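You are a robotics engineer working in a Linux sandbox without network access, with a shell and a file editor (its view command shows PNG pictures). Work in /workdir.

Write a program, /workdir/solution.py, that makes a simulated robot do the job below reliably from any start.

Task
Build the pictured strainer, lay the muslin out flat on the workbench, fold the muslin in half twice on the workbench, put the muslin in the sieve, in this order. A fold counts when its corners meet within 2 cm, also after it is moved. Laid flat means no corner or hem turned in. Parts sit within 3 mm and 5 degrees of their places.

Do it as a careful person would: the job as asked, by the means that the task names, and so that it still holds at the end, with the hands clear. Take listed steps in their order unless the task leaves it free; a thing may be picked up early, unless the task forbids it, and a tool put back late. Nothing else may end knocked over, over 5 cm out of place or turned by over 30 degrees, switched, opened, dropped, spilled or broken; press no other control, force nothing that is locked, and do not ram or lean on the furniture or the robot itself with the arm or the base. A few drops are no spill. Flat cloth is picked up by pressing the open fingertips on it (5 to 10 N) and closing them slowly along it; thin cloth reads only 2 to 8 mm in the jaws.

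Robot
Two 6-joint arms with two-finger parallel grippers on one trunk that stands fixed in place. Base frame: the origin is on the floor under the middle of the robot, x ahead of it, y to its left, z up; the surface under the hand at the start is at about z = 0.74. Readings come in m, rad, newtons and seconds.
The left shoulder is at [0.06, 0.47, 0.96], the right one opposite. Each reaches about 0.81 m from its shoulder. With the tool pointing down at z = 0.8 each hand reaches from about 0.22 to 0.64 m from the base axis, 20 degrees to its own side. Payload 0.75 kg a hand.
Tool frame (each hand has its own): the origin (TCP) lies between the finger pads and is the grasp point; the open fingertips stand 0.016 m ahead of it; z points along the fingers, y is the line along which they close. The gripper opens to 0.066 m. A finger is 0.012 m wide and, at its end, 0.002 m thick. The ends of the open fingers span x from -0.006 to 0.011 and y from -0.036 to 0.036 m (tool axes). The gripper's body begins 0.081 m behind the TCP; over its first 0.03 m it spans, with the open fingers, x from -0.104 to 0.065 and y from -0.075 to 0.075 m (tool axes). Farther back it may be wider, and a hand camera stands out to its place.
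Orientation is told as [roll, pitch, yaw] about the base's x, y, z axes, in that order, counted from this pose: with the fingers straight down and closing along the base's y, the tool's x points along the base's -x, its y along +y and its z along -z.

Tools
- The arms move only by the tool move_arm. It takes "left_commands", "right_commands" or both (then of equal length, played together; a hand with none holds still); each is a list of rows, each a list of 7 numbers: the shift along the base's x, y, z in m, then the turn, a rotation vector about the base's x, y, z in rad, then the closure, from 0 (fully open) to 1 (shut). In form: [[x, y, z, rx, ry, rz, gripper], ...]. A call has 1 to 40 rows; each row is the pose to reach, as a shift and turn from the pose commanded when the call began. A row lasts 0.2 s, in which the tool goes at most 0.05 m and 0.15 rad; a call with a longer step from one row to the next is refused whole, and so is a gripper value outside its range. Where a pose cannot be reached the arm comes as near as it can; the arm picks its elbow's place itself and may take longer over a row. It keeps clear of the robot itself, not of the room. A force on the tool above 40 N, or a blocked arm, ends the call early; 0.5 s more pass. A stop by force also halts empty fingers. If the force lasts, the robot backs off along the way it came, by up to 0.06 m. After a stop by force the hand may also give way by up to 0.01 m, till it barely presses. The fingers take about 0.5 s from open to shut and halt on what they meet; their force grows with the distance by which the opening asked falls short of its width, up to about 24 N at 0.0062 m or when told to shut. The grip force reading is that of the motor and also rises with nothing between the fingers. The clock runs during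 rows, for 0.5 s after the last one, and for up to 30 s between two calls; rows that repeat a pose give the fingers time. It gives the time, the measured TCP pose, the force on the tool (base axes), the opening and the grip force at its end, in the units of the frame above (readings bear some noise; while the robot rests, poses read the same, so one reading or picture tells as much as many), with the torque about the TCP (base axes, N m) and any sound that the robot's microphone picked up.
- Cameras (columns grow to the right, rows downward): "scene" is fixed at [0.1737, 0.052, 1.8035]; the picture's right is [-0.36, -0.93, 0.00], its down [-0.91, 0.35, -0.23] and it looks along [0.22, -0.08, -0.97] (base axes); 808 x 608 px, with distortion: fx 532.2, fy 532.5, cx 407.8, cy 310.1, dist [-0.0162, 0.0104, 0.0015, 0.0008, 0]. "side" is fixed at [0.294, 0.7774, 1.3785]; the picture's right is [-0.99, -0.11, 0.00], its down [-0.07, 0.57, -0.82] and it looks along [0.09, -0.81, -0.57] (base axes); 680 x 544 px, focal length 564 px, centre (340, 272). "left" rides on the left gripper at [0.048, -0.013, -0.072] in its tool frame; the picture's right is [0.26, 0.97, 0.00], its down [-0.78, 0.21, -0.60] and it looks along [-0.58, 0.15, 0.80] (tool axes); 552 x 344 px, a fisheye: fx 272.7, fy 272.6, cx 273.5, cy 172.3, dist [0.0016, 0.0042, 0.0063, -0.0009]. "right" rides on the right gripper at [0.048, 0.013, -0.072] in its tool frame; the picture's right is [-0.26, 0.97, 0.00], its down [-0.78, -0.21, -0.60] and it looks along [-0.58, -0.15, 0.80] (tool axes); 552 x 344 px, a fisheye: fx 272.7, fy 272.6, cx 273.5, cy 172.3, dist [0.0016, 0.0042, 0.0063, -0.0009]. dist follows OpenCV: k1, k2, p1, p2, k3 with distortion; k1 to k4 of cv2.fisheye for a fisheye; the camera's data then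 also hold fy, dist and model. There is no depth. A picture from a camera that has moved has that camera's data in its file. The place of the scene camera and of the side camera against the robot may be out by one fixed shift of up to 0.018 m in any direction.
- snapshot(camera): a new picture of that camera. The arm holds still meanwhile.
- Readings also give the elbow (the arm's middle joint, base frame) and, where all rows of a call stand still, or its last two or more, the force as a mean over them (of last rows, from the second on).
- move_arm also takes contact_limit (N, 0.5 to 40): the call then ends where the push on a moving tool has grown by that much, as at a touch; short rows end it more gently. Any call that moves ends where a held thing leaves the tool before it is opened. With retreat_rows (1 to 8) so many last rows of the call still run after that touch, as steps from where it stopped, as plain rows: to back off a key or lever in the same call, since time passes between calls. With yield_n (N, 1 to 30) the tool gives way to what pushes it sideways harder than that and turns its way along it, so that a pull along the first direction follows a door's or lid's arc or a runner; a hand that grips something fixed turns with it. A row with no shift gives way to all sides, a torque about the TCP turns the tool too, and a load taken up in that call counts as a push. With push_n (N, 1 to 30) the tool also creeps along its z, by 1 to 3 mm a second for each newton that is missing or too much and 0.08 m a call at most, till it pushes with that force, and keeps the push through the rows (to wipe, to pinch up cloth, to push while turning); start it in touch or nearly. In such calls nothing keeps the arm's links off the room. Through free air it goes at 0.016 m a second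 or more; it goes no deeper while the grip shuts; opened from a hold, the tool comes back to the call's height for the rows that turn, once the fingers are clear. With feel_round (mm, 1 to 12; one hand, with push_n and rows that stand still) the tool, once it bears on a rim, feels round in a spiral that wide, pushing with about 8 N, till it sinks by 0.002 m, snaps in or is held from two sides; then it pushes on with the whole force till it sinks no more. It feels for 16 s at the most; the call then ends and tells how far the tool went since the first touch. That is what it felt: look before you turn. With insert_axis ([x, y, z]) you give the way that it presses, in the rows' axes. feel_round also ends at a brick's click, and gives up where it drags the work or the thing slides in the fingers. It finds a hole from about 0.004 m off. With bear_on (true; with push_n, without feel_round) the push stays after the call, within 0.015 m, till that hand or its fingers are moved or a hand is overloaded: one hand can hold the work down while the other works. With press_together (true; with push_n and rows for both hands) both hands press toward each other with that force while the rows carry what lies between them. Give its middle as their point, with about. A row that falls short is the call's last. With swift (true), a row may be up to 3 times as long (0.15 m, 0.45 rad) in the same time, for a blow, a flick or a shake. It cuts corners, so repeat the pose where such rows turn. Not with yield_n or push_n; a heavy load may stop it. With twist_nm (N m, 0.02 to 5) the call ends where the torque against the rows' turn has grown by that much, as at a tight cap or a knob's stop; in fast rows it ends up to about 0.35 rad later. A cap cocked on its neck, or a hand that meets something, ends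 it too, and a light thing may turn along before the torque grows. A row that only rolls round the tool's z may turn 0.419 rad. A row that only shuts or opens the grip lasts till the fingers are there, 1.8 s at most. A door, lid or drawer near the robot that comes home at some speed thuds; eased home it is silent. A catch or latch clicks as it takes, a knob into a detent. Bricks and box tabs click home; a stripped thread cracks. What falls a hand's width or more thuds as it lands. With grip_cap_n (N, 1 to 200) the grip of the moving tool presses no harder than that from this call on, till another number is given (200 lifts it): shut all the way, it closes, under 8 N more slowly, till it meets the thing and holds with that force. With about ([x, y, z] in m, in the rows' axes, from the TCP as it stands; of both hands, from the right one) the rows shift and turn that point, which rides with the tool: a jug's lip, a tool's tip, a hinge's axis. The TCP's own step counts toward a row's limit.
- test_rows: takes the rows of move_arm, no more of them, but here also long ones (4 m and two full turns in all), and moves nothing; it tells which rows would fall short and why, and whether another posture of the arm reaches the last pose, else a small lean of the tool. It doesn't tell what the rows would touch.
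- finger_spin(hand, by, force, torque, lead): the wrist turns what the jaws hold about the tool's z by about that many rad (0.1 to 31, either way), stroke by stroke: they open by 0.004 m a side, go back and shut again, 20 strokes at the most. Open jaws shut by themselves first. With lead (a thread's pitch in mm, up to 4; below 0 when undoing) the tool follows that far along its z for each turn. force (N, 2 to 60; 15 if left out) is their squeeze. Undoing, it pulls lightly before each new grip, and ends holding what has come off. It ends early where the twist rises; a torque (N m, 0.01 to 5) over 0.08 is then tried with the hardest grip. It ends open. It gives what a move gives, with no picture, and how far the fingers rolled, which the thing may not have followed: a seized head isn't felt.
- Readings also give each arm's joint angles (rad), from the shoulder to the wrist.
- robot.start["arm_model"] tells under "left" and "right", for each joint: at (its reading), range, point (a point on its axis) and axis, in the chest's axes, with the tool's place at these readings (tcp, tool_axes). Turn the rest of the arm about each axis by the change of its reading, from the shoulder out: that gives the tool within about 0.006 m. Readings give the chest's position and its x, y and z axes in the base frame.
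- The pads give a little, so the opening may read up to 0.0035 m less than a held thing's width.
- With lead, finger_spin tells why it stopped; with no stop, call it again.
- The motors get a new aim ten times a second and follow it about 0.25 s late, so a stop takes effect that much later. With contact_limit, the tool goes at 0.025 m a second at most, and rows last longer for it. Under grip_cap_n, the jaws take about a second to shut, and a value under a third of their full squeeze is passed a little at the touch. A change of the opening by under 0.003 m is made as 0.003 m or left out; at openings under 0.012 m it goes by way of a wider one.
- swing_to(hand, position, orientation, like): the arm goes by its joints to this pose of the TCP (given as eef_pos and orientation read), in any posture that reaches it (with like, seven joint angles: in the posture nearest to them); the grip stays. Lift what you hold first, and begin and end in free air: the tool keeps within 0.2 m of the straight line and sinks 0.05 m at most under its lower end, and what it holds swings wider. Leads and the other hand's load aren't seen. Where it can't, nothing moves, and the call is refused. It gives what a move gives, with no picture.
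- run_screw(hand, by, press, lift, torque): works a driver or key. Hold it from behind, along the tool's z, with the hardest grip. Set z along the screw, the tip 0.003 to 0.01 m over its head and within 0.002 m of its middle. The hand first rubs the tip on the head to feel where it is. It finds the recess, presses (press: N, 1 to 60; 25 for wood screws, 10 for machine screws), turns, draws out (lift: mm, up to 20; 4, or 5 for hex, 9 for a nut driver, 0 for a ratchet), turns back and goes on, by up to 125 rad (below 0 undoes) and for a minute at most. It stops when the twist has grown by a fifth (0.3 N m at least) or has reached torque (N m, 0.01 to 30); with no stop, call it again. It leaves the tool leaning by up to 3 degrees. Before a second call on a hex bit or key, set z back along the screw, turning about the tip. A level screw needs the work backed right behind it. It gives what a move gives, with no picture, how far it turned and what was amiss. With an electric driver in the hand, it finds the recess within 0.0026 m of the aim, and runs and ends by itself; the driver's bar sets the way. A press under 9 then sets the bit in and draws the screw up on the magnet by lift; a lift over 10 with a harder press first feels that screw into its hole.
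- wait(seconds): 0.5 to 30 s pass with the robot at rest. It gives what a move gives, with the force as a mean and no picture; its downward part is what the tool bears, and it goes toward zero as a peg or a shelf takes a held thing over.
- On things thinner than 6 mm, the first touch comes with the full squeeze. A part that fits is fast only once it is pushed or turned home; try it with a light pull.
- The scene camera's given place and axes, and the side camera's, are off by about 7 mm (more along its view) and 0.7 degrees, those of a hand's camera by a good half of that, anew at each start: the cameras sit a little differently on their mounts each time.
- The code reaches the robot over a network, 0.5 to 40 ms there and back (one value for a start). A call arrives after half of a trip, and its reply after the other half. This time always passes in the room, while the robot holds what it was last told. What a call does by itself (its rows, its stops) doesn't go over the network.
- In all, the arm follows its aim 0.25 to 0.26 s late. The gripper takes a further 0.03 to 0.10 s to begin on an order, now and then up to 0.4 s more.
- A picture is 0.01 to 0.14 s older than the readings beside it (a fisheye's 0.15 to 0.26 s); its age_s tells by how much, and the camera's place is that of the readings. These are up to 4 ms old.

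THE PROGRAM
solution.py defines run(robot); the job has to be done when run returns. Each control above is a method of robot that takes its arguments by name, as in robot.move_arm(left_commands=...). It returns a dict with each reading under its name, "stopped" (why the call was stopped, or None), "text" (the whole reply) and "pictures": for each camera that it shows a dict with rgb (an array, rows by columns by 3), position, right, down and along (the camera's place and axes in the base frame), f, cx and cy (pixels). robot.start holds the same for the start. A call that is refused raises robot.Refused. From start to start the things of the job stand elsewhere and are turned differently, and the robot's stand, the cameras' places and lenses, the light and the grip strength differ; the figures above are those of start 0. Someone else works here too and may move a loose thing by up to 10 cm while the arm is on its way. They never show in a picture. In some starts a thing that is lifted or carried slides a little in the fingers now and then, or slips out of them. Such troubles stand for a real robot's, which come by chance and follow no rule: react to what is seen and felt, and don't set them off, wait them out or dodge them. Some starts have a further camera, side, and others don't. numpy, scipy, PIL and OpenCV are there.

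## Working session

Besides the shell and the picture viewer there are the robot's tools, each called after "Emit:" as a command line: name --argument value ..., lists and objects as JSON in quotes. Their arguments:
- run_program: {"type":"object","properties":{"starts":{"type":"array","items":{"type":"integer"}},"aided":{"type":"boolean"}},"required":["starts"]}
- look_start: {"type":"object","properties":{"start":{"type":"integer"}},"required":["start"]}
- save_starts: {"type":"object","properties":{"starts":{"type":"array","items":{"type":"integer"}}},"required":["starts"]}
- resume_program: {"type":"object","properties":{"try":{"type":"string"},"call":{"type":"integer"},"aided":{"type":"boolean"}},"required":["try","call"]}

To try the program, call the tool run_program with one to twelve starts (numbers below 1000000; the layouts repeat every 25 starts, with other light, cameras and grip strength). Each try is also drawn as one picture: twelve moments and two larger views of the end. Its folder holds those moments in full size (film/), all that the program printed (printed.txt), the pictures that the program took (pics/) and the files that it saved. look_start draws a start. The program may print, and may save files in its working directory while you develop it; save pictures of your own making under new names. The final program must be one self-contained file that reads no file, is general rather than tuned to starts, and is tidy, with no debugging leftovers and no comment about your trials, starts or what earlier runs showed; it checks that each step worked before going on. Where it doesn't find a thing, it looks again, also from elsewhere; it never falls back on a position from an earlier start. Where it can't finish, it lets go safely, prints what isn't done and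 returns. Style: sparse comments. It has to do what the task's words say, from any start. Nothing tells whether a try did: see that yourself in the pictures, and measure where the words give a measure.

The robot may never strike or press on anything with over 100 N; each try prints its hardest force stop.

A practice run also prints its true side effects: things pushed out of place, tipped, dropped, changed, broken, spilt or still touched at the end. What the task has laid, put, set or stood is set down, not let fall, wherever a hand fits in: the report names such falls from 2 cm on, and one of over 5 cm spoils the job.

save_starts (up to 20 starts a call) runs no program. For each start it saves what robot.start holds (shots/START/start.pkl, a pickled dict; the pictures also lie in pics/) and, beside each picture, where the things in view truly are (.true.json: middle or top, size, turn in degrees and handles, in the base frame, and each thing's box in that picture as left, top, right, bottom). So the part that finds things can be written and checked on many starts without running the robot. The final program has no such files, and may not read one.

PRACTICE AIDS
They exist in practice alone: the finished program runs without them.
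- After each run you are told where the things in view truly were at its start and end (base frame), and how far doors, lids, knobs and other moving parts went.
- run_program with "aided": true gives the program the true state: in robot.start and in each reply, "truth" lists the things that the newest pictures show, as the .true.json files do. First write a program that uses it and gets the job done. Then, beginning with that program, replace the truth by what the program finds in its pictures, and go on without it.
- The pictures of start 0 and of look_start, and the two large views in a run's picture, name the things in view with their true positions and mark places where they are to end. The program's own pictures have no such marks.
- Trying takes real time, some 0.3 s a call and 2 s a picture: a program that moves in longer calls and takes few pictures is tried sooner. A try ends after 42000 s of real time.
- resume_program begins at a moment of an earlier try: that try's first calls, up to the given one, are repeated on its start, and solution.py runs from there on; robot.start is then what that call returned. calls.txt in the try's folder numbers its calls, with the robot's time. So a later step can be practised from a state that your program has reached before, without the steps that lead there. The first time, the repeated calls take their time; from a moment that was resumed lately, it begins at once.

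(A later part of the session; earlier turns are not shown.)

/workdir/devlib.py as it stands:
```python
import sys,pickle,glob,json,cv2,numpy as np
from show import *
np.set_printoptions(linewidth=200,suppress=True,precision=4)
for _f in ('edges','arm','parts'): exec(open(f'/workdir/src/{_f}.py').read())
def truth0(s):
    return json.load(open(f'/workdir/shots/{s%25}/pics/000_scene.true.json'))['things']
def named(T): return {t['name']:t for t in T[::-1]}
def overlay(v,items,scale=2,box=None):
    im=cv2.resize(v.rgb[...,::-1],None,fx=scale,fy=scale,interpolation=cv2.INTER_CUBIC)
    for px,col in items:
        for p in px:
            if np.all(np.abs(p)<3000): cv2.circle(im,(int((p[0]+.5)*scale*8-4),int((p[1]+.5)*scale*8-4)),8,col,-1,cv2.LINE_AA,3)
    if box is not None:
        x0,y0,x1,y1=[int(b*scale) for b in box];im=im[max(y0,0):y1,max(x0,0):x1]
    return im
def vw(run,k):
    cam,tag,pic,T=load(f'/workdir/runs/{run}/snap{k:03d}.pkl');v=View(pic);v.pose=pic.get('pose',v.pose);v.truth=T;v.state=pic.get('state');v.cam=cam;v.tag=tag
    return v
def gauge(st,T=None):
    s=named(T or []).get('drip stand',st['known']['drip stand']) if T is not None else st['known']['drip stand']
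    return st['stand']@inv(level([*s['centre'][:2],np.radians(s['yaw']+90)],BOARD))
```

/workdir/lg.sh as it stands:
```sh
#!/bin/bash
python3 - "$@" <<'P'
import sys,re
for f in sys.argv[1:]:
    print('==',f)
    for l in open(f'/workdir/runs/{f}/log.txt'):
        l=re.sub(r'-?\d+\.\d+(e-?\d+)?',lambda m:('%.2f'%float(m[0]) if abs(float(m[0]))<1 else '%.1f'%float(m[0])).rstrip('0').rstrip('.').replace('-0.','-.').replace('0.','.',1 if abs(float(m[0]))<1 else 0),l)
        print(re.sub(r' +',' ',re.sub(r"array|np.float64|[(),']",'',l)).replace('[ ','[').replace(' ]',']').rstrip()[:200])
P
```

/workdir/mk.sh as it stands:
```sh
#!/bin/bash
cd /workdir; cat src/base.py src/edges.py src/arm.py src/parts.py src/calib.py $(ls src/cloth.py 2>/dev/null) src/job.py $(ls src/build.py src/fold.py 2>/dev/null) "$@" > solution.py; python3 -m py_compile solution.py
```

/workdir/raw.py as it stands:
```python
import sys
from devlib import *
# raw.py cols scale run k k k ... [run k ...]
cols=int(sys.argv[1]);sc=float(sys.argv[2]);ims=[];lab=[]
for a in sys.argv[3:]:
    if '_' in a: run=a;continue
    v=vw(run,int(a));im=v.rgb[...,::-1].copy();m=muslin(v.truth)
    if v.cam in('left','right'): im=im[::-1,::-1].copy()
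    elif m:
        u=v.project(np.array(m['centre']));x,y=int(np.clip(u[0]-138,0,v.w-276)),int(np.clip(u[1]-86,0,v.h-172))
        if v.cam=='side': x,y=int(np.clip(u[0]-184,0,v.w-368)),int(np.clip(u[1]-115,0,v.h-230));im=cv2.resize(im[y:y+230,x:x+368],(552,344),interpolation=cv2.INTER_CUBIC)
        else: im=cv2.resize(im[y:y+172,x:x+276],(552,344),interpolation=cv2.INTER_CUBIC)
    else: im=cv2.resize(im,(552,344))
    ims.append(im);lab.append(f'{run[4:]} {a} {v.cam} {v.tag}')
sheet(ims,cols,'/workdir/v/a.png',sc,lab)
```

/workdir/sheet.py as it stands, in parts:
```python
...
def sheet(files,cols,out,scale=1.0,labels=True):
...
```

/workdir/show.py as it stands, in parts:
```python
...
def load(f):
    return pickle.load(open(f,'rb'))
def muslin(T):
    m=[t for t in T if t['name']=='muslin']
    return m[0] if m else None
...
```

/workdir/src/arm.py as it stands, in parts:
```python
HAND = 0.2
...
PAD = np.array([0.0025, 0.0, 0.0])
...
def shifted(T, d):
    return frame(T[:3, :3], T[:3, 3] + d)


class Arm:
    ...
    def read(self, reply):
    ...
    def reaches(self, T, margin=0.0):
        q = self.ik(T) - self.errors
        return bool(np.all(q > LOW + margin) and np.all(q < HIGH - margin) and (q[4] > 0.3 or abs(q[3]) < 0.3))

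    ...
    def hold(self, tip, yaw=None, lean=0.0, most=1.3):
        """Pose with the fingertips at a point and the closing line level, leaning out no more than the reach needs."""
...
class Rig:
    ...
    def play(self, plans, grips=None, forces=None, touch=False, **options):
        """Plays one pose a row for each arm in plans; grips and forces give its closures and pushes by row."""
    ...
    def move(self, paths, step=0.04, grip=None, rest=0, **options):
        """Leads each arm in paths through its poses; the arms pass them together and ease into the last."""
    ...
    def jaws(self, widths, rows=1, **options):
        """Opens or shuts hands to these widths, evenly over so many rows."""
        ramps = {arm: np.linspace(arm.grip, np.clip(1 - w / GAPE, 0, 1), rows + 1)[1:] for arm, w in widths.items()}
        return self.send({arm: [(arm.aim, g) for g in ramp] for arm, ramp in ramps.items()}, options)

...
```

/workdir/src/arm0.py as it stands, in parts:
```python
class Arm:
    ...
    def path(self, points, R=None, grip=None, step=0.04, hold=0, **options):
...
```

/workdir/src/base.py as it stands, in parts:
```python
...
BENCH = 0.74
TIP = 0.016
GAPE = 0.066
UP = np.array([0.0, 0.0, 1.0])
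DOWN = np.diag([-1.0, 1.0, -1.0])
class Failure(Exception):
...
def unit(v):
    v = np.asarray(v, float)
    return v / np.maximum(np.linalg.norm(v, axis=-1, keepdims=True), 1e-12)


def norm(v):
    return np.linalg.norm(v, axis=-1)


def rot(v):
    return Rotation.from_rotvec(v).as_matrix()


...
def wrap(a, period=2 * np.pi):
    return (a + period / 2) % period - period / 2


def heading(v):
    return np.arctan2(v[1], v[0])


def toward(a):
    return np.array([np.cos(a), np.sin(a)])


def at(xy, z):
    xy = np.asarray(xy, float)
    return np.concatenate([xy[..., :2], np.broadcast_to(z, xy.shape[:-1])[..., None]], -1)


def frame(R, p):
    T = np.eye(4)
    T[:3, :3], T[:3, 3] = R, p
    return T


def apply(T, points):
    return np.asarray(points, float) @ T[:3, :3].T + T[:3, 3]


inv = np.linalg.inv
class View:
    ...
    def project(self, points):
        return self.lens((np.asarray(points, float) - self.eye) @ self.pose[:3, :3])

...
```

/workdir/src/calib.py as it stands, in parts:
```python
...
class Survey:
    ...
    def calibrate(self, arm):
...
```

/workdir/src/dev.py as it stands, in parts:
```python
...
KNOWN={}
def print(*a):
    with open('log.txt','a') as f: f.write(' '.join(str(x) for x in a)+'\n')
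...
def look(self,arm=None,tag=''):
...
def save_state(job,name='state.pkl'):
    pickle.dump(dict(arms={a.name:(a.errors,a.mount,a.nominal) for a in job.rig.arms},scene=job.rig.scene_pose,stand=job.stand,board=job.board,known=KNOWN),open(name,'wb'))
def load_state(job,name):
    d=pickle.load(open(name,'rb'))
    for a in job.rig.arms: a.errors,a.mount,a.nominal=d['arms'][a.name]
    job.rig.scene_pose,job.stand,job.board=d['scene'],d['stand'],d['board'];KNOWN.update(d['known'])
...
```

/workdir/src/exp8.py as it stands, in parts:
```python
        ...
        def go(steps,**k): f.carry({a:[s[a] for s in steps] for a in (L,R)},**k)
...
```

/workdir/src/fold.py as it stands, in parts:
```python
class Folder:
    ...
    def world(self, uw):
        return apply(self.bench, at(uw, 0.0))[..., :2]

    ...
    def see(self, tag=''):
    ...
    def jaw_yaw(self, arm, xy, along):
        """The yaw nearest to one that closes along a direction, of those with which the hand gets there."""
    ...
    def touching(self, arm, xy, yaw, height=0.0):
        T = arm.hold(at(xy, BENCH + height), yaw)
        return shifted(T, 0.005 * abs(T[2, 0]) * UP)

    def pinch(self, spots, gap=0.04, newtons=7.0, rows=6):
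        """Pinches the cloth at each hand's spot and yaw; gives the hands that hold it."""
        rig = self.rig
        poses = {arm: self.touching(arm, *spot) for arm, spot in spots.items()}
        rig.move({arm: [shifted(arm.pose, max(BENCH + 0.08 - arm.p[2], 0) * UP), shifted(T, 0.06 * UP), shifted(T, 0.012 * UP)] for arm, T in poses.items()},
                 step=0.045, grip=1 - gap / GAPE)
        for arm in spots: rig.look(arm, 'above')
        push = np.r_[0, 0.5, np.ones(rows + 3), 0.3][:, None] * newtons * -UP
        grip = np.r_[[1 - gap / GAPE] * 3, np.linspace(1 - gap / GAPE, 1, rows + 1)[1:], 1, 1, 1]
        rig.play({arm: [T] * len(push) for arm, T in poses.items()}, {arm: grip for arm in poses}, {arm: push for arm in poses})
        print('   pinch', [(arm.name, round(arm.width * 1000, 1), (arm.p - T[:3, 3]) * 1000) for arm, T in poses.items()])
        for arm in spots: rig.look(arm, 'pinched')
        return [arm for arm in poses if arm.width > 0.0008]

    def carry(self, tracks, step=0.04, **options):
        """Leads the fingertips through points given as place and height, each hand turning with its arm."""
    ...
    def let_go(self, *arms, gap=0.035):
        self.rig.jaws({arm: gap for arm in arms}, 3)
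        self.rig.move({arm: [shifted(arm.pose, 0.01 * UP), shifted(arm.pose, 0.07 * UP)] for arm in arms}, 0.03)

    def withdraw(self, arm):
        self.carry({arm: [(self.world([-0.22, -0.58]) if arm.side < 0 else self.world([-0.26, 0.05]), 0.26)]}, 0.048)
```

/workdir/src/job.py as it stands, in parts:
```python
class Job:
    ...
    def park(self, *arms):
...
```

View /workdir/v/a.png

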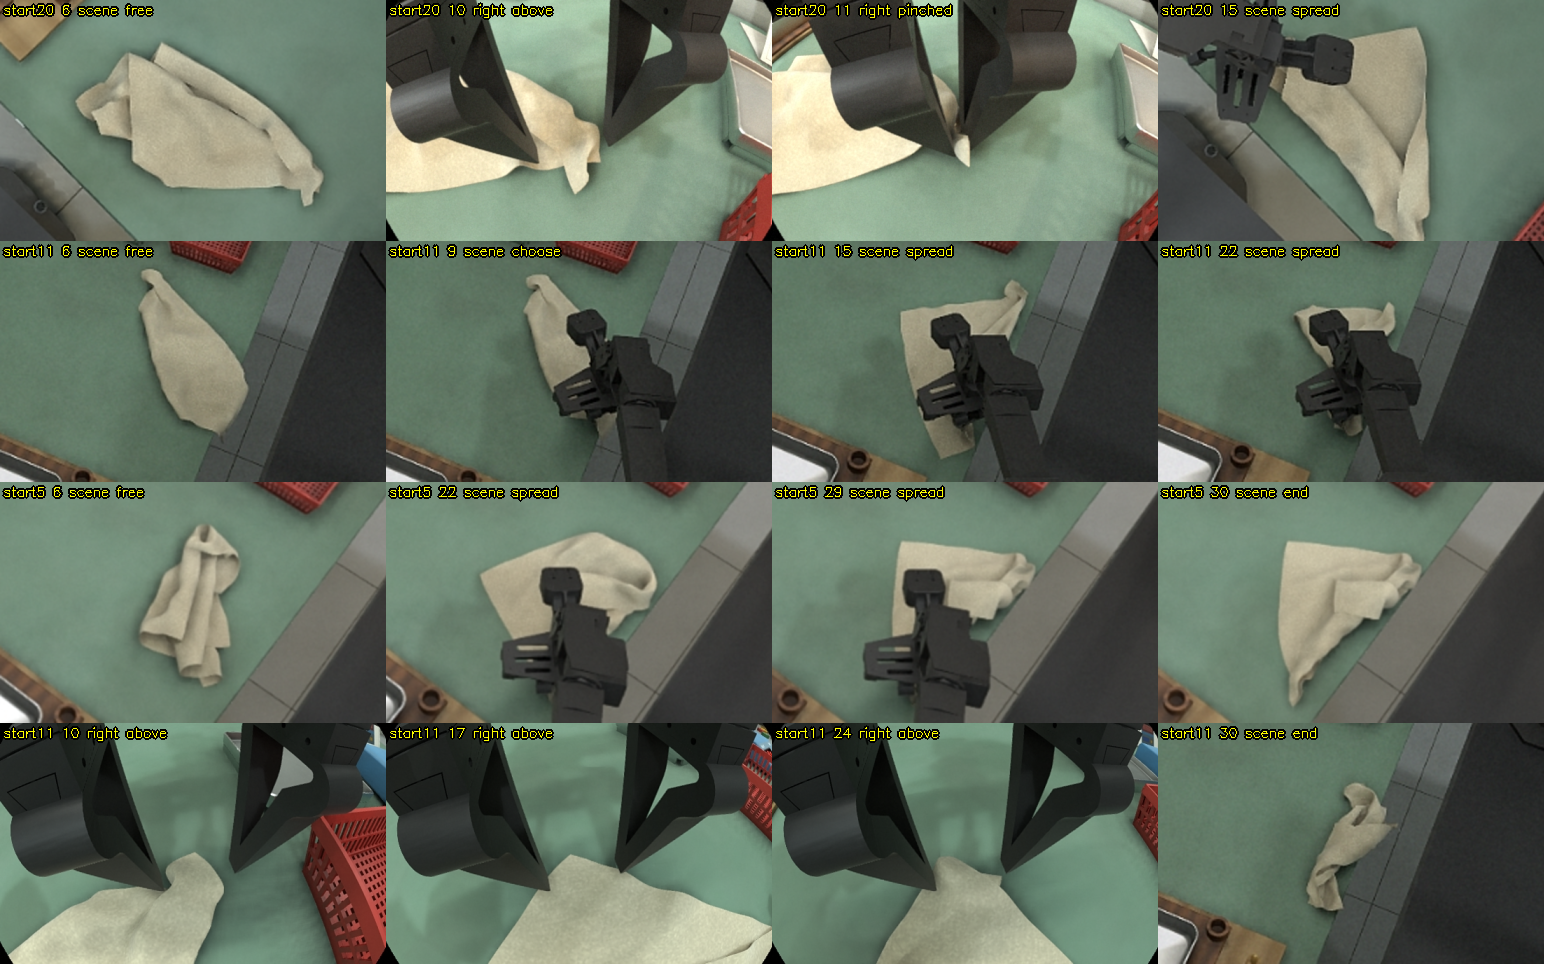

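```bash
cd /workdir && python3 - <<'E'
s=open('src/dev.py').read()
s+='''
def start_no():
    import re
    return int(re.search(r'start(\\d+)',os.getcwd())[1])
def quick(job):
    name=f'/workdir/states/{start_no()}.pkl'
    if os.path.exists(name): load_state(job,name);job.park()
    else: job.calibrate();save_state(job)
def mus():
    m=KNOWN['muslin'];return np.array(m['own_corners']),m.get('lies_open')
def report(f,tag):
    c,o=mus();print(tag,round(f.rig.clock),'open',o,*[(a.name[0],(norm(c-a.tip)*1000).round(),round(a.width*1000,1)) for a in f.rig.arms if a.width<0.02],'sides',(norm(c-np.roll(c,1,0))*1000).round())
'''
open('src/dev.py','w').write(s)
s=open('src/fold.py').read()
s=s.replace("        for arm in spots: rig.look(arm, 'above')\n","        for arm in spots: rig.look(arm, 'above')\n")
open('src/fold.py','w').write(s)
E
cat > src/exp9.py <<'E'

def run(robot):
    job=Job(robot);rig=job.rig
    quick(job)
    f=Folder(job);L,R=rig.arms
    V=start_no()//25
    patch=f.see('start');c,_=mus()
    tips=patch.tips()
    for n,k in enumerate((2,3)):
        tip,inward,turn=min(tips,key=lambda t:norm(t[0]-c[k,:2]))
        across=inward[::-1]*[1,-1];e1,e2=unit(inward+across),unit(inward-across)
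        p,along,gap=[(tip+0.022*inward,across,0.04),(tip+0.014*inward,inward,0.034),(tip+0.012*e1+0.009*e2,e1,0.034),(tip+0.022*e1+0.009*e2,e1,0.03)][V]
        yaw=f.jaw_yaw(R,p,along)
        held=f.pinch({R:(p,yaw)},gap)
        f.carry({R:[(p,0.02),(p-0.01*inward,0.07)]},0.02)
        rig.look(R,'lifted');report(f,'lifted')
        q=p-0.025*inward
        f.carry({R:[(q,0.03),(q,0.002)]},0.02)
        if n==0: rig.jaws({R:gap},3)
        else:
            T=f.touching(R,q,yaw);push=np.r_[0.5,np.ones(7),0.3,0][:,None]*5*-UP
            rig.play({R:[T]*10},{R:np.r_[1,1,np.linspace(1,1-(gap+0.006)/GAPE,7)[1:],[1-(gap+0.006)/GAPE]*2]},{R:push})
        rig.go(R,shifted(R.pose,0.01*UP),shifted(R.pose,0.04*UP),step=0.02)
        rig.go(R,shifted(R.pose,0.01*UP),grip=0)
        rig.look(R,'released');report(f,'released')
    f.withdraw(R)
    patch=f.see('mid')
    tip,inward,turn=max(patch.tips(),key=lambda t:t[0][0])
    p=tip+0.02*inward
    f.pinch({R:(p,f.jaw_yaw(R,p,inward))})
    f.carry({R:[(p,0.1),(f.world([-0.15,-0.33]),0.4)]},rest=4)
    f.carry({R:[(f.world([-0.15,-0.33]),0.3),(f.world([0.12,-0.33]),0.01)]},0.03)
    f.let_go(R);f.withdraw(R)
    f.see('end');report(f,'end')
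    c,_=mus()
    for k in (2,3):
        rig.go(R,R.hold(at(c[k],BENCH+0.06)),grip=0);rig.look(R,'after')
E
./mk.sh src/dev.py src/exp9.py
```

```text
(no output)
```

Emit:
run_program --starts '[22,47,72,97]' --aided true

```text
start 22: the program ran to its end; ended at 65 s after 42 calls; force stops 0; side effects: none; picture: runs/015_start22/film.png
truly, at the start (base frame, m): bamboo leg middle [0.358, 0.191, 0.81], turned 84.0 degrees; bamboo leg middle [0.352, 0.132, 0.81], turned 84.0 degrees; bamboo leg middle [0.346, 0.072, 0.81], turned 84.0 degrees; bamboo leg middle [0.341, 0.012, 0.81], turned 84.0 degrees; sieve middle [0.584, 0.283, 0.772], turned 8.0 degrees; muslin middle [0.471, -0.278, 0.754], its own corners [[0.581, -0.273, 0.742], [0.529, -0.184, 0.741], [0.399, -0.197, 0.742], [0.409, -0.406, 0.741]], 36% lying open; workbench top [0.585, -0.248, 0.74], turned 84.0 degrees; sieve top [0.584, 0.283, 0.772], turned -172.0 degrees; drip stand middle [0.503, 0.027, 0.771], turned -96.0 degrees; parts board middle [0.48, 0.149, 0.75], turned -96.0 degrees; basket middle [0.331, -0.595, 0.765], turned -96.0 degrees; steel platter middle [0.505, -0.612, 0.752], turned -96.0 degrees
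truly, at the end (base frame, m): bamboo leg middle [0.358, 0.191, 0.81], turned 84.0 degrees; bamboo leg middle [0.352, 0.132, 0.81], turned 84.0 degrees; bamboo leg middle [0.346, 0.072, 0.81], turned 84.0 degrees; bamboo leg middle [0.341, 0.012, 0.81], turned 84.0 degrees; sieve middle [0.584, 0.283, 0.772], turned 8.0 degrees; muslin middle [0.418, -0.314, 0.747], its own corners [[0.597, -0.305, 0.741], [0.368, -0.3, 0.742], [0.252, -0.341, 0.747], [0.425, -0.261, 0.741]], 50% lying open; workbench top [0.585, -0.248, 0.74], turned 84.0 degrees; sieve top [0.584, 0.283, 0.772], turned -172.0 degrees; drip stand middle [0.503, 0.027, 0.771], turned -96.0 degrees; basket middle [0.331, -0.595, 0.765], turned -96.0 degrees; steel platter middle [0.505, -0.612, 0.752], turned -96.0 degrees; leaflet middle [0.802, -0.095, 0.873], turned -96.0 degrees; parts board middle [0.48, 0.149, 0.75], turned -96.0 degrees

start 47: the program ran to its end; ended at 123 s after 77 calls; force stops 0; side effects: none; picture: runs/015_start47/film.png
truly, at the start (base frame, m): bamboo leg middle [0.358, 0.191, 0.81], turned 84.0 degrees; bamboo leg middle [0.352, 0.132, 0.81], turned 84.0 degrees; bamboo leg middle [0.346, 0.072, 0.81], turned 84.0 degrees; bamboo leg middle [0.341, 0.012, 0.81], turned 84.0 degrees; sieve middle [0.584, 0.283, 0.772], turned 8.0 degrees; muslin middle [0.471, -0.278, 0.754], its own corners [[0.581, -0.273, 0.742], [0.529, -0.184, 0.741], [0.399, -0.197, 0.742], [0.409, -0.406, 0.741]], 36% lying open; workbench top [0.585, -0.248, 0.74], turned 84.0 degrees; sieve top [0.584, 0.283, 0.772], turned -172.0 degrees; drip stand middle [0.503, 0.027, 0.771], turned -96.0 degrees; parts board middle [0.48, 0.149, 0.75], turned -96.0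 degrees; basket middle [0.331, -0.595, 0.765], turned -96.0 degrees
truly, at the end (base frame, m): bamboo leg middle [0.358, 0.191, 0.81], turned 84.0 degrees; bamboo leg middle [0.352, 0.132, 0.81], turned 84.0 degrees; bamboo leg middle [0.346, 0.072, 0.81], turned 84.0 degrees; bamboo leg middle [0.341, 0.012, 0.81], turned 84.0 degrees; sieve middle [0.584, 0.283, 0.772], turned 8.0 degrees; muslin middle [0.432, -0.312, 0.749], its own corners [[0.603, -0.304, 0.745], [0.342, -0.267, 0.759], [0.345, -0.297, 0.741], [0.412, -0.285, 0.741]], 34% lying open; workbench top [0.585, -0.248, 0.74], turned 84.0 degrees; sieve top [0.584, 0.283, 0.772], turned -172.0 degrees; drip stand middle [0.503, 0.027, 0.771], turned -96.0 degrees; basket middle [0.331, -0.595, 0.765], turned -96.0 degrees; steel platter middle [0.505, -0.612, 0.752], turned -96.0 degrees; leaflet middle [0.802, -0.095, 0.873], turned -96.0 degrees; parts board middle [0.48, 0.149, 0.75], turned -96.0 degrees
truly, parts that move: yellow key slides from 0 (shut) to 2 (open) mm: -0 at the start, -0 to -0 on the way, -0 at the end

start 72: the program ran to its end; ended at 113 s after 78 calls; force stops 1, the hardest at 48 N; side effects: none; picture: runs/015_start72/film.png
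truly, at the start (base frame, m): bamboo leg middle [0.358, 0.191, 0.81], turned 84.0 degrees; bamboo leg middle [0.352, 0.132, 0.81], turned 84.0 degrees; bamboo leg middle [0.346, 0.072, 0.81], turned 84.0 degrees; bamboo leg middle [0.341, 0.012, 0.81], turned 84.0 degrees; sieve middle [0.584, 0.283, 0.772], turned 8.0 degrees; muslin middle [0.471, -0.278, 0.754], its own corners [[0.581, -0.273, 0.742], [0.529, -0.184, 0.741], [0.399, -0.197, 0.742], [0.409, -0.406, 0.741]], 36% lying open; workbench top [0.585, -0.248, 0.74], turned 84.0 degrees; sieve top [0.584, 0.283, 0.772], turned -172.0 degrees; drip stand middle [0.503, 0.027, 0.771], turned -96.0 degrees; parts board middle [0.48, 0.149, 0.75], turned -96.0 degrees; basket middle [0.331, -0.595, 0.765], turned -96.0 degrees; steel platter middle [0.505, -0.612, 0.752], turned -96.0 degrees
truly, at the end (base frame, m): bamboo leg middle [0.358, 0.191, 0.81], turned 84.0 degrees; bamboo leg middle [0.352, 0.132, 0.81], turned 84.0 degrees; bamboo leg middle [0.346, 0.072, 0.81], turned 84.0 degrees; bamboo leg middle [0.341, 0.012, 0.81], turned 84.0 degrees; sieve middle [0.584, 0.283, 0.772], turned 8.0 degrees; muslin middle [0.453, -0.299, 0.753], its own corners [[0.58, -0.279, 0.745], [0.548, -0.219, 0.753], [0.338, -0.218, 0.741], [0.388, -0.444, 0.741]], 46% lying open; workbench top [0.585, -0.248, 0.74], turned 84.0 degrees; sieve top [0.584, 0.283, 0.772], turned -172.0 degrees; basket middle [0.331, -0.595, 0.765], turned -96.0 degrees; steel platter middle [0.505, -0.612, 0.752], turned -96.0 degrees; small balance middle [0.422, -0.82, 0.772], turned -96.0 degrees; folded yellow t-shirt middle [0.532, 0.597, 0.769], turned -94.0 degrees
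truly, parts that move: yellow key slides from 0 (shut) to 2 (open) mm: -0 at the start, -0 to -0 on the way, -0 at the end

start 97: the program ran to its end; ended at 109 s after 77 calls; force stops 1, the hardest at 55 N; side effects: none; picture: runs/015_start97/film.png
truly, at the start (base frame, m): bamboo leg middle [0.358, 0.191, 0.81], turned 84.0 degrees; bamboo leg middle [0.352, 0.132, 0.81], turned 84.0 degrees; bamboo leg middle [0.346, 0.072, 0.81], turned 84.0 degrees; bamboo leg middle [0.341, 0.012, 0.81], turned 84.0 degrees; sieve middle [0.584, 0.283, 0.772], turned 8.0 degrees; muslin middle [0.471, -0.278, 0.754], its own corners [[0.581, -0.273, 0.742], [0.529, -0.184, 0.741], [0.399, -0.197, 0.742], [0.409, -0.406, 0.741]], 36% lying open; workbench top [0.585, -0.248, 0.74], turned 84.0 degrees; sieve top [0.584, 0.283, 0.772], turned -172.0 degrees; drip stand middle [0.503, 0.027, 0.771], turned -96.0 degrees; parts board middle [0.48, 0.149, 0.75], turned -96.0 degrees; basket middle [0.331, -0.595, 0.765], turned -96.0 degrees; steel platter middle [0.505, -0.612, 0.752], turned -96.0 degrees; leaflet middle [0.802, -0.095, 0.873], turned -96.0 degrees
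truly, at the end (base frame, m): bamboo leg middle [0.358, 0.191, 0.81], turned 84.0 degrees; bamboo leg middle [0.352, 0.132, 0.81], turned 84.0 degrees; bamboo leg middle [0.346, 0.072, 0.81], turned 84.0 degrees; bamboo leg middle [0.341, 0.012, 0.81], turned 84.0 degrees; sieve middle [0.584, 0.283, 0.772], turned 8.0 degrees; muslin middle [0.466, -0.288, 0.753], its own corners [[0.581, -0.274, 0.741], [0.531, -0.185, 0.741], [0.369, -0.248, 0.741], [0.421, -0.428, 0.742]], 38% lying open; workbench top [0.585, -0.248, 0.74], turned 84.0 degrees; sieve top [0.584, 0.283, 0.772], turned -172.0 degrees; basket middle [0.331, -0.595, 0.765], turned -96.0 degrees; steel platter middle [0.505, -0.612, 0.752], turned -96.0 degrees; small balance middle [0.422, -0.82, 0.772], turned -96.0 degrees; drip stand middle [0.503, 0.027, 0.771], turned -96.0 degrees; folded yellow t-shirt middle [0.532, 0.597, 0.769], turned -94.0 degrees
truly, parts that move: yellow key slides from 0 (shut) to 2 (open) mm: -0 at the start, -0 to -0 on the way, -0 at the end
```

```bash
cd /workdir && for s in 47 72 97; do cp runs/015_start$s/state.pkl states/$s.pkl; done; ./lg.sh 015_start22 015_start47 015_start72 015_start97; cat > hands.py <<'E'
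import sys
from devlib import *
# hands.py cols size tags runs : centre crops of hand views (upright)
cols=int(sys.argv[1]);size=int(sys.argv[2]);tags=sys.argv[3].split(',');ims=[];lab=[]
for run in sys.argv[4:]:
    n=0
    for f in sorted(glob.glob(f'/workdir/runs/{run}/snap*.pkl')):
        k=int(f[-7:-4]);v=vw(run,k)
        if v.cam in('left','right') and v.tag in tags:
            c=v.project(apply(v.state[v.cam]['pose'],[0,0,0.03]));x=int(np.clip(c[0]-125,0,v.w-250))
            ims.append(cv2.resize(v.rgb[:250,x:x+250][::-1,::-1,::-1],(size,size),interpolation=cv2.INTER_AREA));lab.append(f'{run[9:]} {k} {v.tag}');n+=1
    while n%cols: ims.append(np.zeros((size,size,3),np.uint8));lab.append('');n+=1
sheet(ims,cols,'/workdir/v/a.png',1.0,lab)
E
python3 hands.py 9 175 above,lifted,released,after 015_start22 015_start47 015_start72 015_start97
```

```text
== 015_start22
 pinch [right 2 [4.8 .89 .97]]
lifted 17 open .39 r [206. 154. 24. 206.] 2 sides [222. 104. 161. 230.]
released 22 open .44 sides [223. 103. 132. 241.]
 pinch [right 1.3 [1.9 -.42 .19]]
lifted 30 open .41 r [223. 241. 223. 43.] 1.3 sides [209. 62. 202. 244.]
released 36 open .43 sides [183. 62. 209. 236.]
 pinch [right 1.5 [4.1 .4 .47]]
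end 61 open .5 sides [178. 229. 123. 191.]
== 015_start47
 pinch [right 2.1 [3.8 -.38 .19]]
lifted 68 open .42 r [207. 150. 21. 219.] 1.8 sides [222. 103. 153. 228.]
released 73 open .45 sides [223. 104. 134. 240.]
 pinch [right 1.8 [1.2 .62 -.58]]
lifted 82 open .46 r [227. 247. 220. 11.] 1.8 sides [221. 65. 210. 224.]
released 88 open .52 sides [241. 69. 210. 250.]
 pinch [right 6.2 [2.3 .88 .78]]
end 119 open .34 sides [192. 264. 35. 68.]
== 015_start72
 pinch [right 1.7 [.62 -1.2 .05]]
lifted 63 open .4 r [211. 155. 7. 214.] 1.7 sides [224. 104. 155. 222.]
released 69 open .44 sides [225. 104. 134. 244.]
 pinch [right 1.7 [1.1 .07 -.62]]
lifted 78 open .41 r [227. 242. 211. 17.] 1.7 sides [227. 68. 207. 224.]
released 84 open .46 sides [253. 69. 210. 231.]
 pinch [right 0 [-204.1 -147.4 152.3]]
end 108 open .46 sides [253. 69. 210. 231.]
 STOP 110.9 stopped in row 12 right hand: the force on the tool passed its limit at 48 N the readings are from after the stop; the commanded pose is now the measured one
== 015_start97
 pinch [right 1.9 [4.2 .16 .35]]
lifted 60 open .38 r [211. 159. 12. 206.] 1.9 sides [223. 103. 163. 216.]
released 65 open .45 sides [223. 103. 147. 239.]
 pinch [right 0 [-1.9 .23 -.67]]
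lifted 73 open .46 r [223. 257. 239. 70.] 0 sides [225. 103. 153. 249.]
released 80 open .46 sides [221. 103. 153. 251.]
 pinch [right 0 [-206 -156.3 151]]
end 103 open .46 sides [221. 103. 153. 251.]
 STOP 106.5 stopped in row 14 right hand: the force on the tool passed its limit at 55 N the readings are from after the stop; the commanded pose is now the measured one
```

View /workdir/v/a.png

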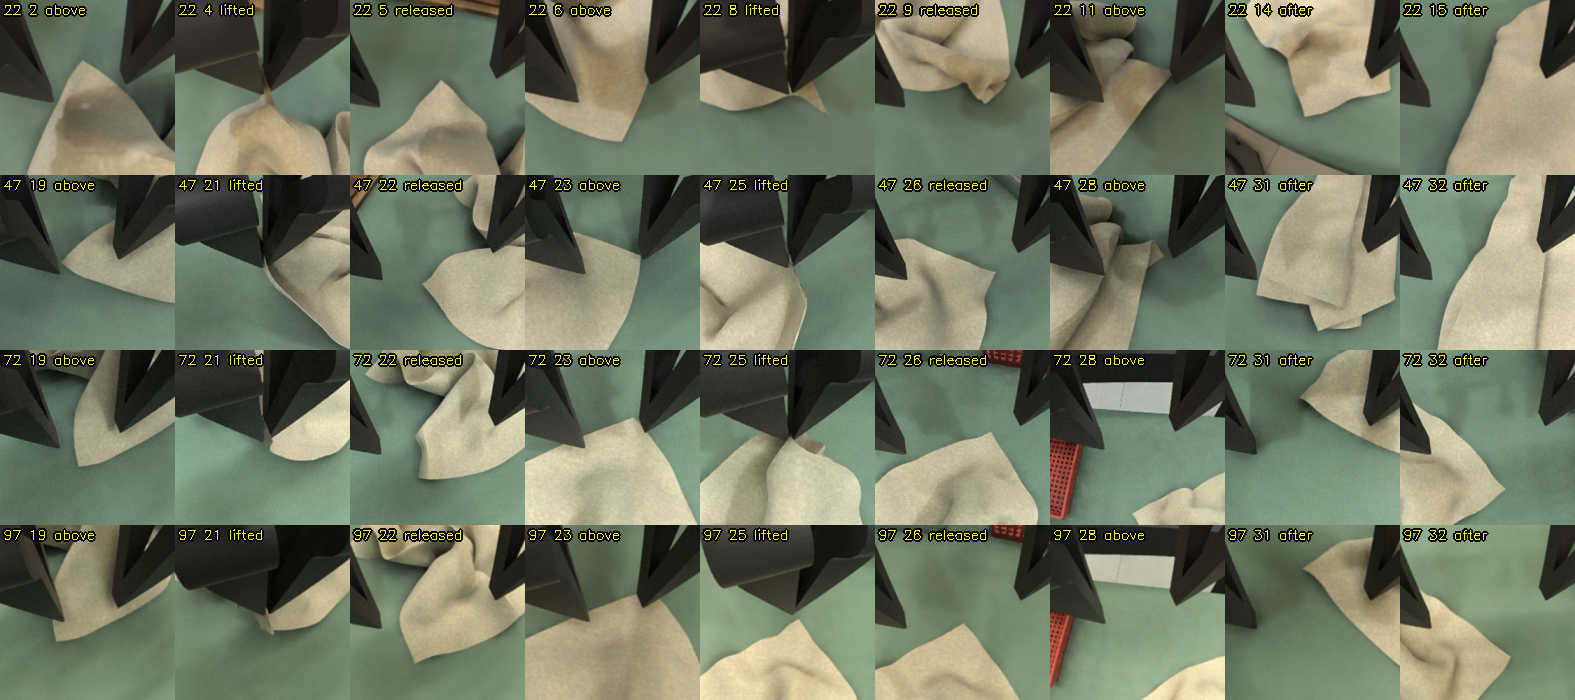

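```bash
cd /workdir
python3 - <<'E'
from devlib import *
import collections
best=collections.defaultdict(lambda:[0,0])
for f in glob.glob('runs/*/snap*.pkl'):
    r=f.split('/')[1]
    if int(r[:3]) not in (3,4,5,14,15): continue
    m=muslin(load(f)[3])
    if not m: continue
    c=np.array(m['own_corners']);k=int(r.split('start')[1])%25
    best[k][0]=max(best[k][0],norm(c-np.roll(c,1,0)).max());best[k][1]=max(best[k][1],norm(c-np.roll(c,2,0)).max())
for k,v in sorted(best.items()): print(k,np.round(v,3),round(v[1]/2**.5,3))
ims=[]
for s in (0,4,7,11):
    f=f'shots/{s}/pics/000_side.png'
    im=cv2.imread(f)
    if im is not None: ims.append(im[:400])
sheet(ims[:2],2,'v/a.png',1.1,False)
E
```

```text
0 [0.208 0.321] 0.227
2 [0.208 0.313] 0.221
3 [0.254 0.272] 0.192
4 [0.261 0.368] 0.26
5 [0.25  0.239] 0.169
7 [0.265 0.313] 0.221
11 [0.271 0.337] 0.238
20 [0.267 0.34 ] 0.24
22 [0.264 0.347] 0.245
```

View /workdir/v/a.png

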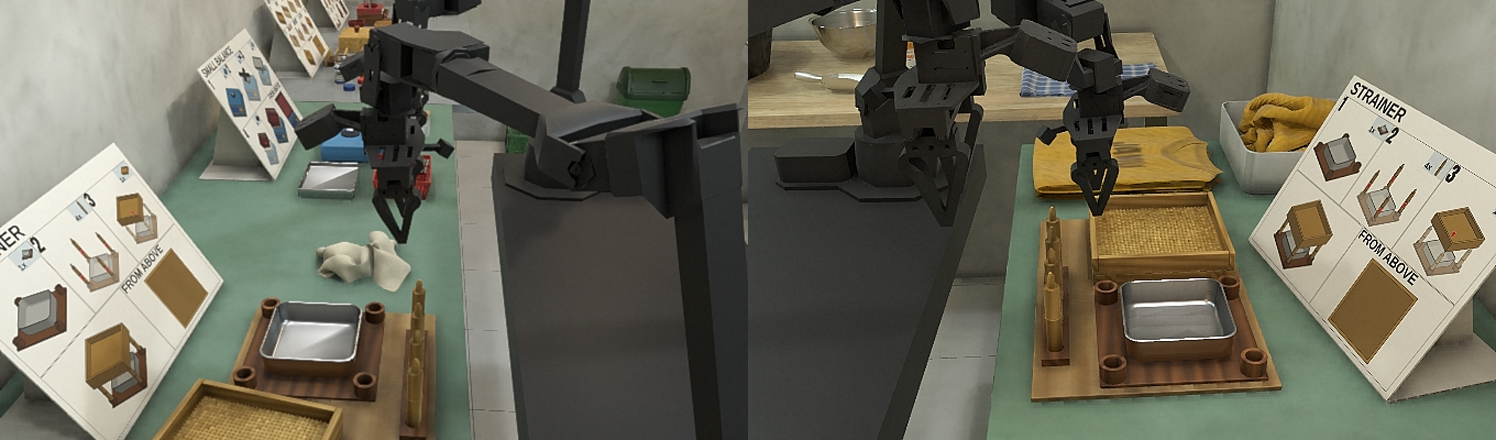

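```bash
cd /workdir
cat > src/reach.py <<'E'


# The hand as boxes in the tool's frame: fingers, knuckles, rail, both camera mounts and wrist.
HAND_BOXES = np.array([[[-0.011, -0.024, -0.025], [0.011, 0.024, -0.005]], [[-0.022, -0.05, -0.081], [0.022, 0.05, -0.03]],
                       [[-0.037, -0.075, -0.115], [0.037, 0.075, -0.081]], [[0.0, -0.028, -0.1], [0.066, 0.028, -0.06]],
                       [[-0.108, -0.03, -0.14], [0.0, 0.03, -0.078]], [[-0.04, -0.045, -0.24], [0.04, 0.045, -0.115]]])
HAND_CORNERS = np.array([[box[i, 0], box[j, 1], box[k, 2]] for box in HAND_BOXES for i in (0, 1) for j in (0, 1) for k in (0, 1)])


def tilted(yaw, tilt):
    """Orientations with the fingers turned by yaw about the vertical and then swung out by the level vector tilt."""
    yaw, tilt = np.atleast_1d(yaw), np.atleast_2d(tilt)
    return rot(at(tilt[:, ::-1] * [1, -1], 0.0)) @ rot(yaw[:, None] * UP) @ DOWN


def yaw_and_tilt(T):
    tilt = unit(T[:2, 2]) * np.arccos(np.clip(-T[2, 2], -1, 1))
    return heading((tilted(0.0, tilt)[0].T @ T[:3, :3] @ DOWN @ DOWN)[:, 0] * [1, -1, 1]), tilt


def clearance(T, points):
    """How far a hand stays from the bench and from some points."""
    local = apply(inv(T), points[norm(points - T[:3, 3]) < 0.3])[:, None]
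    gaps = norm(np.maximum(np.maximum(HAND_BOXES[:, 0] - local, local - HAND_BOXES[:, 1]), 0))
    return min(gaps.min(initial=1.0), apply(T, HAND_CORNERS[8:])[:, 2].min() - BENCH + 0.004)


class Hands:
    """Leads the fingertips along paths, turning and leaning the hands as reach and obstacles demand."""

    def __init__(self, rig, obstacles):
        self.rig, self.obstacles = rig, obstacles

    def stance(self, arm, tip, yaw, tilt, level=False, last=None, freedom=1.2):
        """The workable pose nearest to the one asked for, and by how much it falls short of the place."""
        bearing = arm.bearing(tip)
        yaws = yaw + np.arange(-freedom, freedom + 0.01, 0.1)
        yaws = yaws[np.abs(yaws - bearing) < 2.6]
        if level:
            yaws, leans = (g.ravel() for g in np.meshgrid(yaws, np.arange(-0.95, 0.96, 0.05)))
            tilts = toward(yaws).T * leans[:, None]
        else:
            tilts = np.vstack([tilt, *(lean * toward(bearing + np.arange(-0.9, 0.91, 0.15)).T for lean in np.arange(0.1, 1.55, 0.08))])
            tilts = np.vstack([tilts, tilt + 0.1 * toward(np.arange(8) * np.pi / 4).T] + ([last[1]] if last else []))
            yaws, tilts = np.repeat(yaws[::2], len(tilts)), np.tile(tilts, (len(yaws[::2]), 1))
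        R = tilted(yaws, tilts)
        pads = tip - TIP * R[:, :, 2] + 0.005 * np.abs(R[:, 2, :1]) * UP
        wrist = pads - R @ (PAD + [0, 0, HAND]) - arm.shoulder
        out, high = norm(wrist[:, :2]), wrist[:, 2]
        short = np.maximum(out - np.sqrt(np.maximum(0.596 ** 2 - high ** 2, 0)), 0)
        cost = np.abs(yaws - yaw) + norm(tilts - tilt) + 100 * short
        if last:
            cost += 0.5 * np.abs(yaws - last[0]) + 0.7 * norm(tilts - last[1])
        usable = (high > 0.028) | (out < 0.5)
        best = None
        for i in np.flatnonzero(usable)[np.argsort(cost[usable])][:600]:
            T = frame(R[i], pads[i] - short[i] * at(unit(wrist[i, :2]), 0.0))
            if arm.reaches(T):
                room = clearance(T, self.obstacles)
                if best is None or room > best[0] + 0.001:
                    best = room, T, short[i]
                if room > 0.008:
                    break
        if best is None:
            raise Failure('a place is out of reach')
        return best[1], best[2] + max(0.003 - best[0], 0) * 10

    def travel(self, routes, step=0.04, **options):
        """Each route lists places for the fingertips and ends in a pose; the hands turn evenly on the way."""
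        routes = {arm: (np.array([arm.tip, *places, apply(T, [0, 0, TIP])]), T) for arm, (places, T) in routes.items()}
        spans = np.max([norm(np.diff(places, axis=0)) for places, _ in routes.values()], 0) + 1e-6
        marks = np.r_[0, np.cumsum(spans)]
        times = np.concatenate([np.linspace(a, b, int(np.ceil((b - a) / 0.05)) + 1)[1:] for a, b in zip(marks, marks[1:])])[:-1]
        paths = {}
        for arm, (places, goal) in routes.items():
            (first, tilt0), (final, tilt1) = yaw_and_tilt(arm.pose), yaw_and_tilt(goal)
            first, final = (arm.bearing(p) + wrap(a - arm.bearing(p)) for a, p in ((first, places[0]), (final, places[-1])))
            paths[arm], last = [], (first, tilt0)
            for t in times:
                share = np.clip(1.3 * t / marks[-1] - 0.1, 0, 1)
                tip = np.array([np.interp(t, marks, c) for c in places.T])
                T, _ = self.stance(arm, tip, first + share * (final - first), tilt0 + share * (tilt1 - tilt0), last=last)
                yaw, tilt = yaw_and_tilt(T)
                last = last[0] + wrap(yaw - last[0]), tilt
                paths[arm].append(T)
            paths[arm].append(goal)
        return self.rig.move(paths, step, **options)
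E
python3 - <<'E'
import re
s=open('/workdir/src/reach.py').read()
s=s.replace("""    return heading((tilted(0.0, tilt)[0].T @ T[:3, :3] @ DOWN @ DOWN)[:, 0] * [1, -1, 1]), tilt""","""    return heading(DOWN @ tilted(0.0, tilt)[0].T @ -T[:3, 0]), tilt""")
open('/workdir/src/reach.py','w').write(s)
s=open('/workdir/mk.sh').read().replace('src/arm.py','src/arm.py src/reach.py');open('/workdir/mk.sh','w').write(s)
s=open('/workdir/devlib.py').read().replace("'arm','parts'","'arm','reach','parts','calib','cloth','job'");open('/workdir/devlib.py','w').write(s)
E
cat > t17.py <<'E'
from devlib import *
for y,t in ((0.3,[0.2,0.1]),(-2.0,[-0.5,0.7]),(1.0,[0,0])):
    R=tilted(y,np.array(t))[0];print(yaw_and_tilt(frame(R,[0,0,0])),R[:,2])
E
python3 t17.py
```

```text
(np.float64(0.30000000000000004), array([0.2, 0.1])) [ 0.1983  0.0992 -0.9751]
(np.float64(-1.9999999999999998), array([-0.5,  0.7])) [-0.4406  0.6168 -0.6523]
(np.float64(1.0), array([0., 0.])) [ 0.  0. -1.]
```

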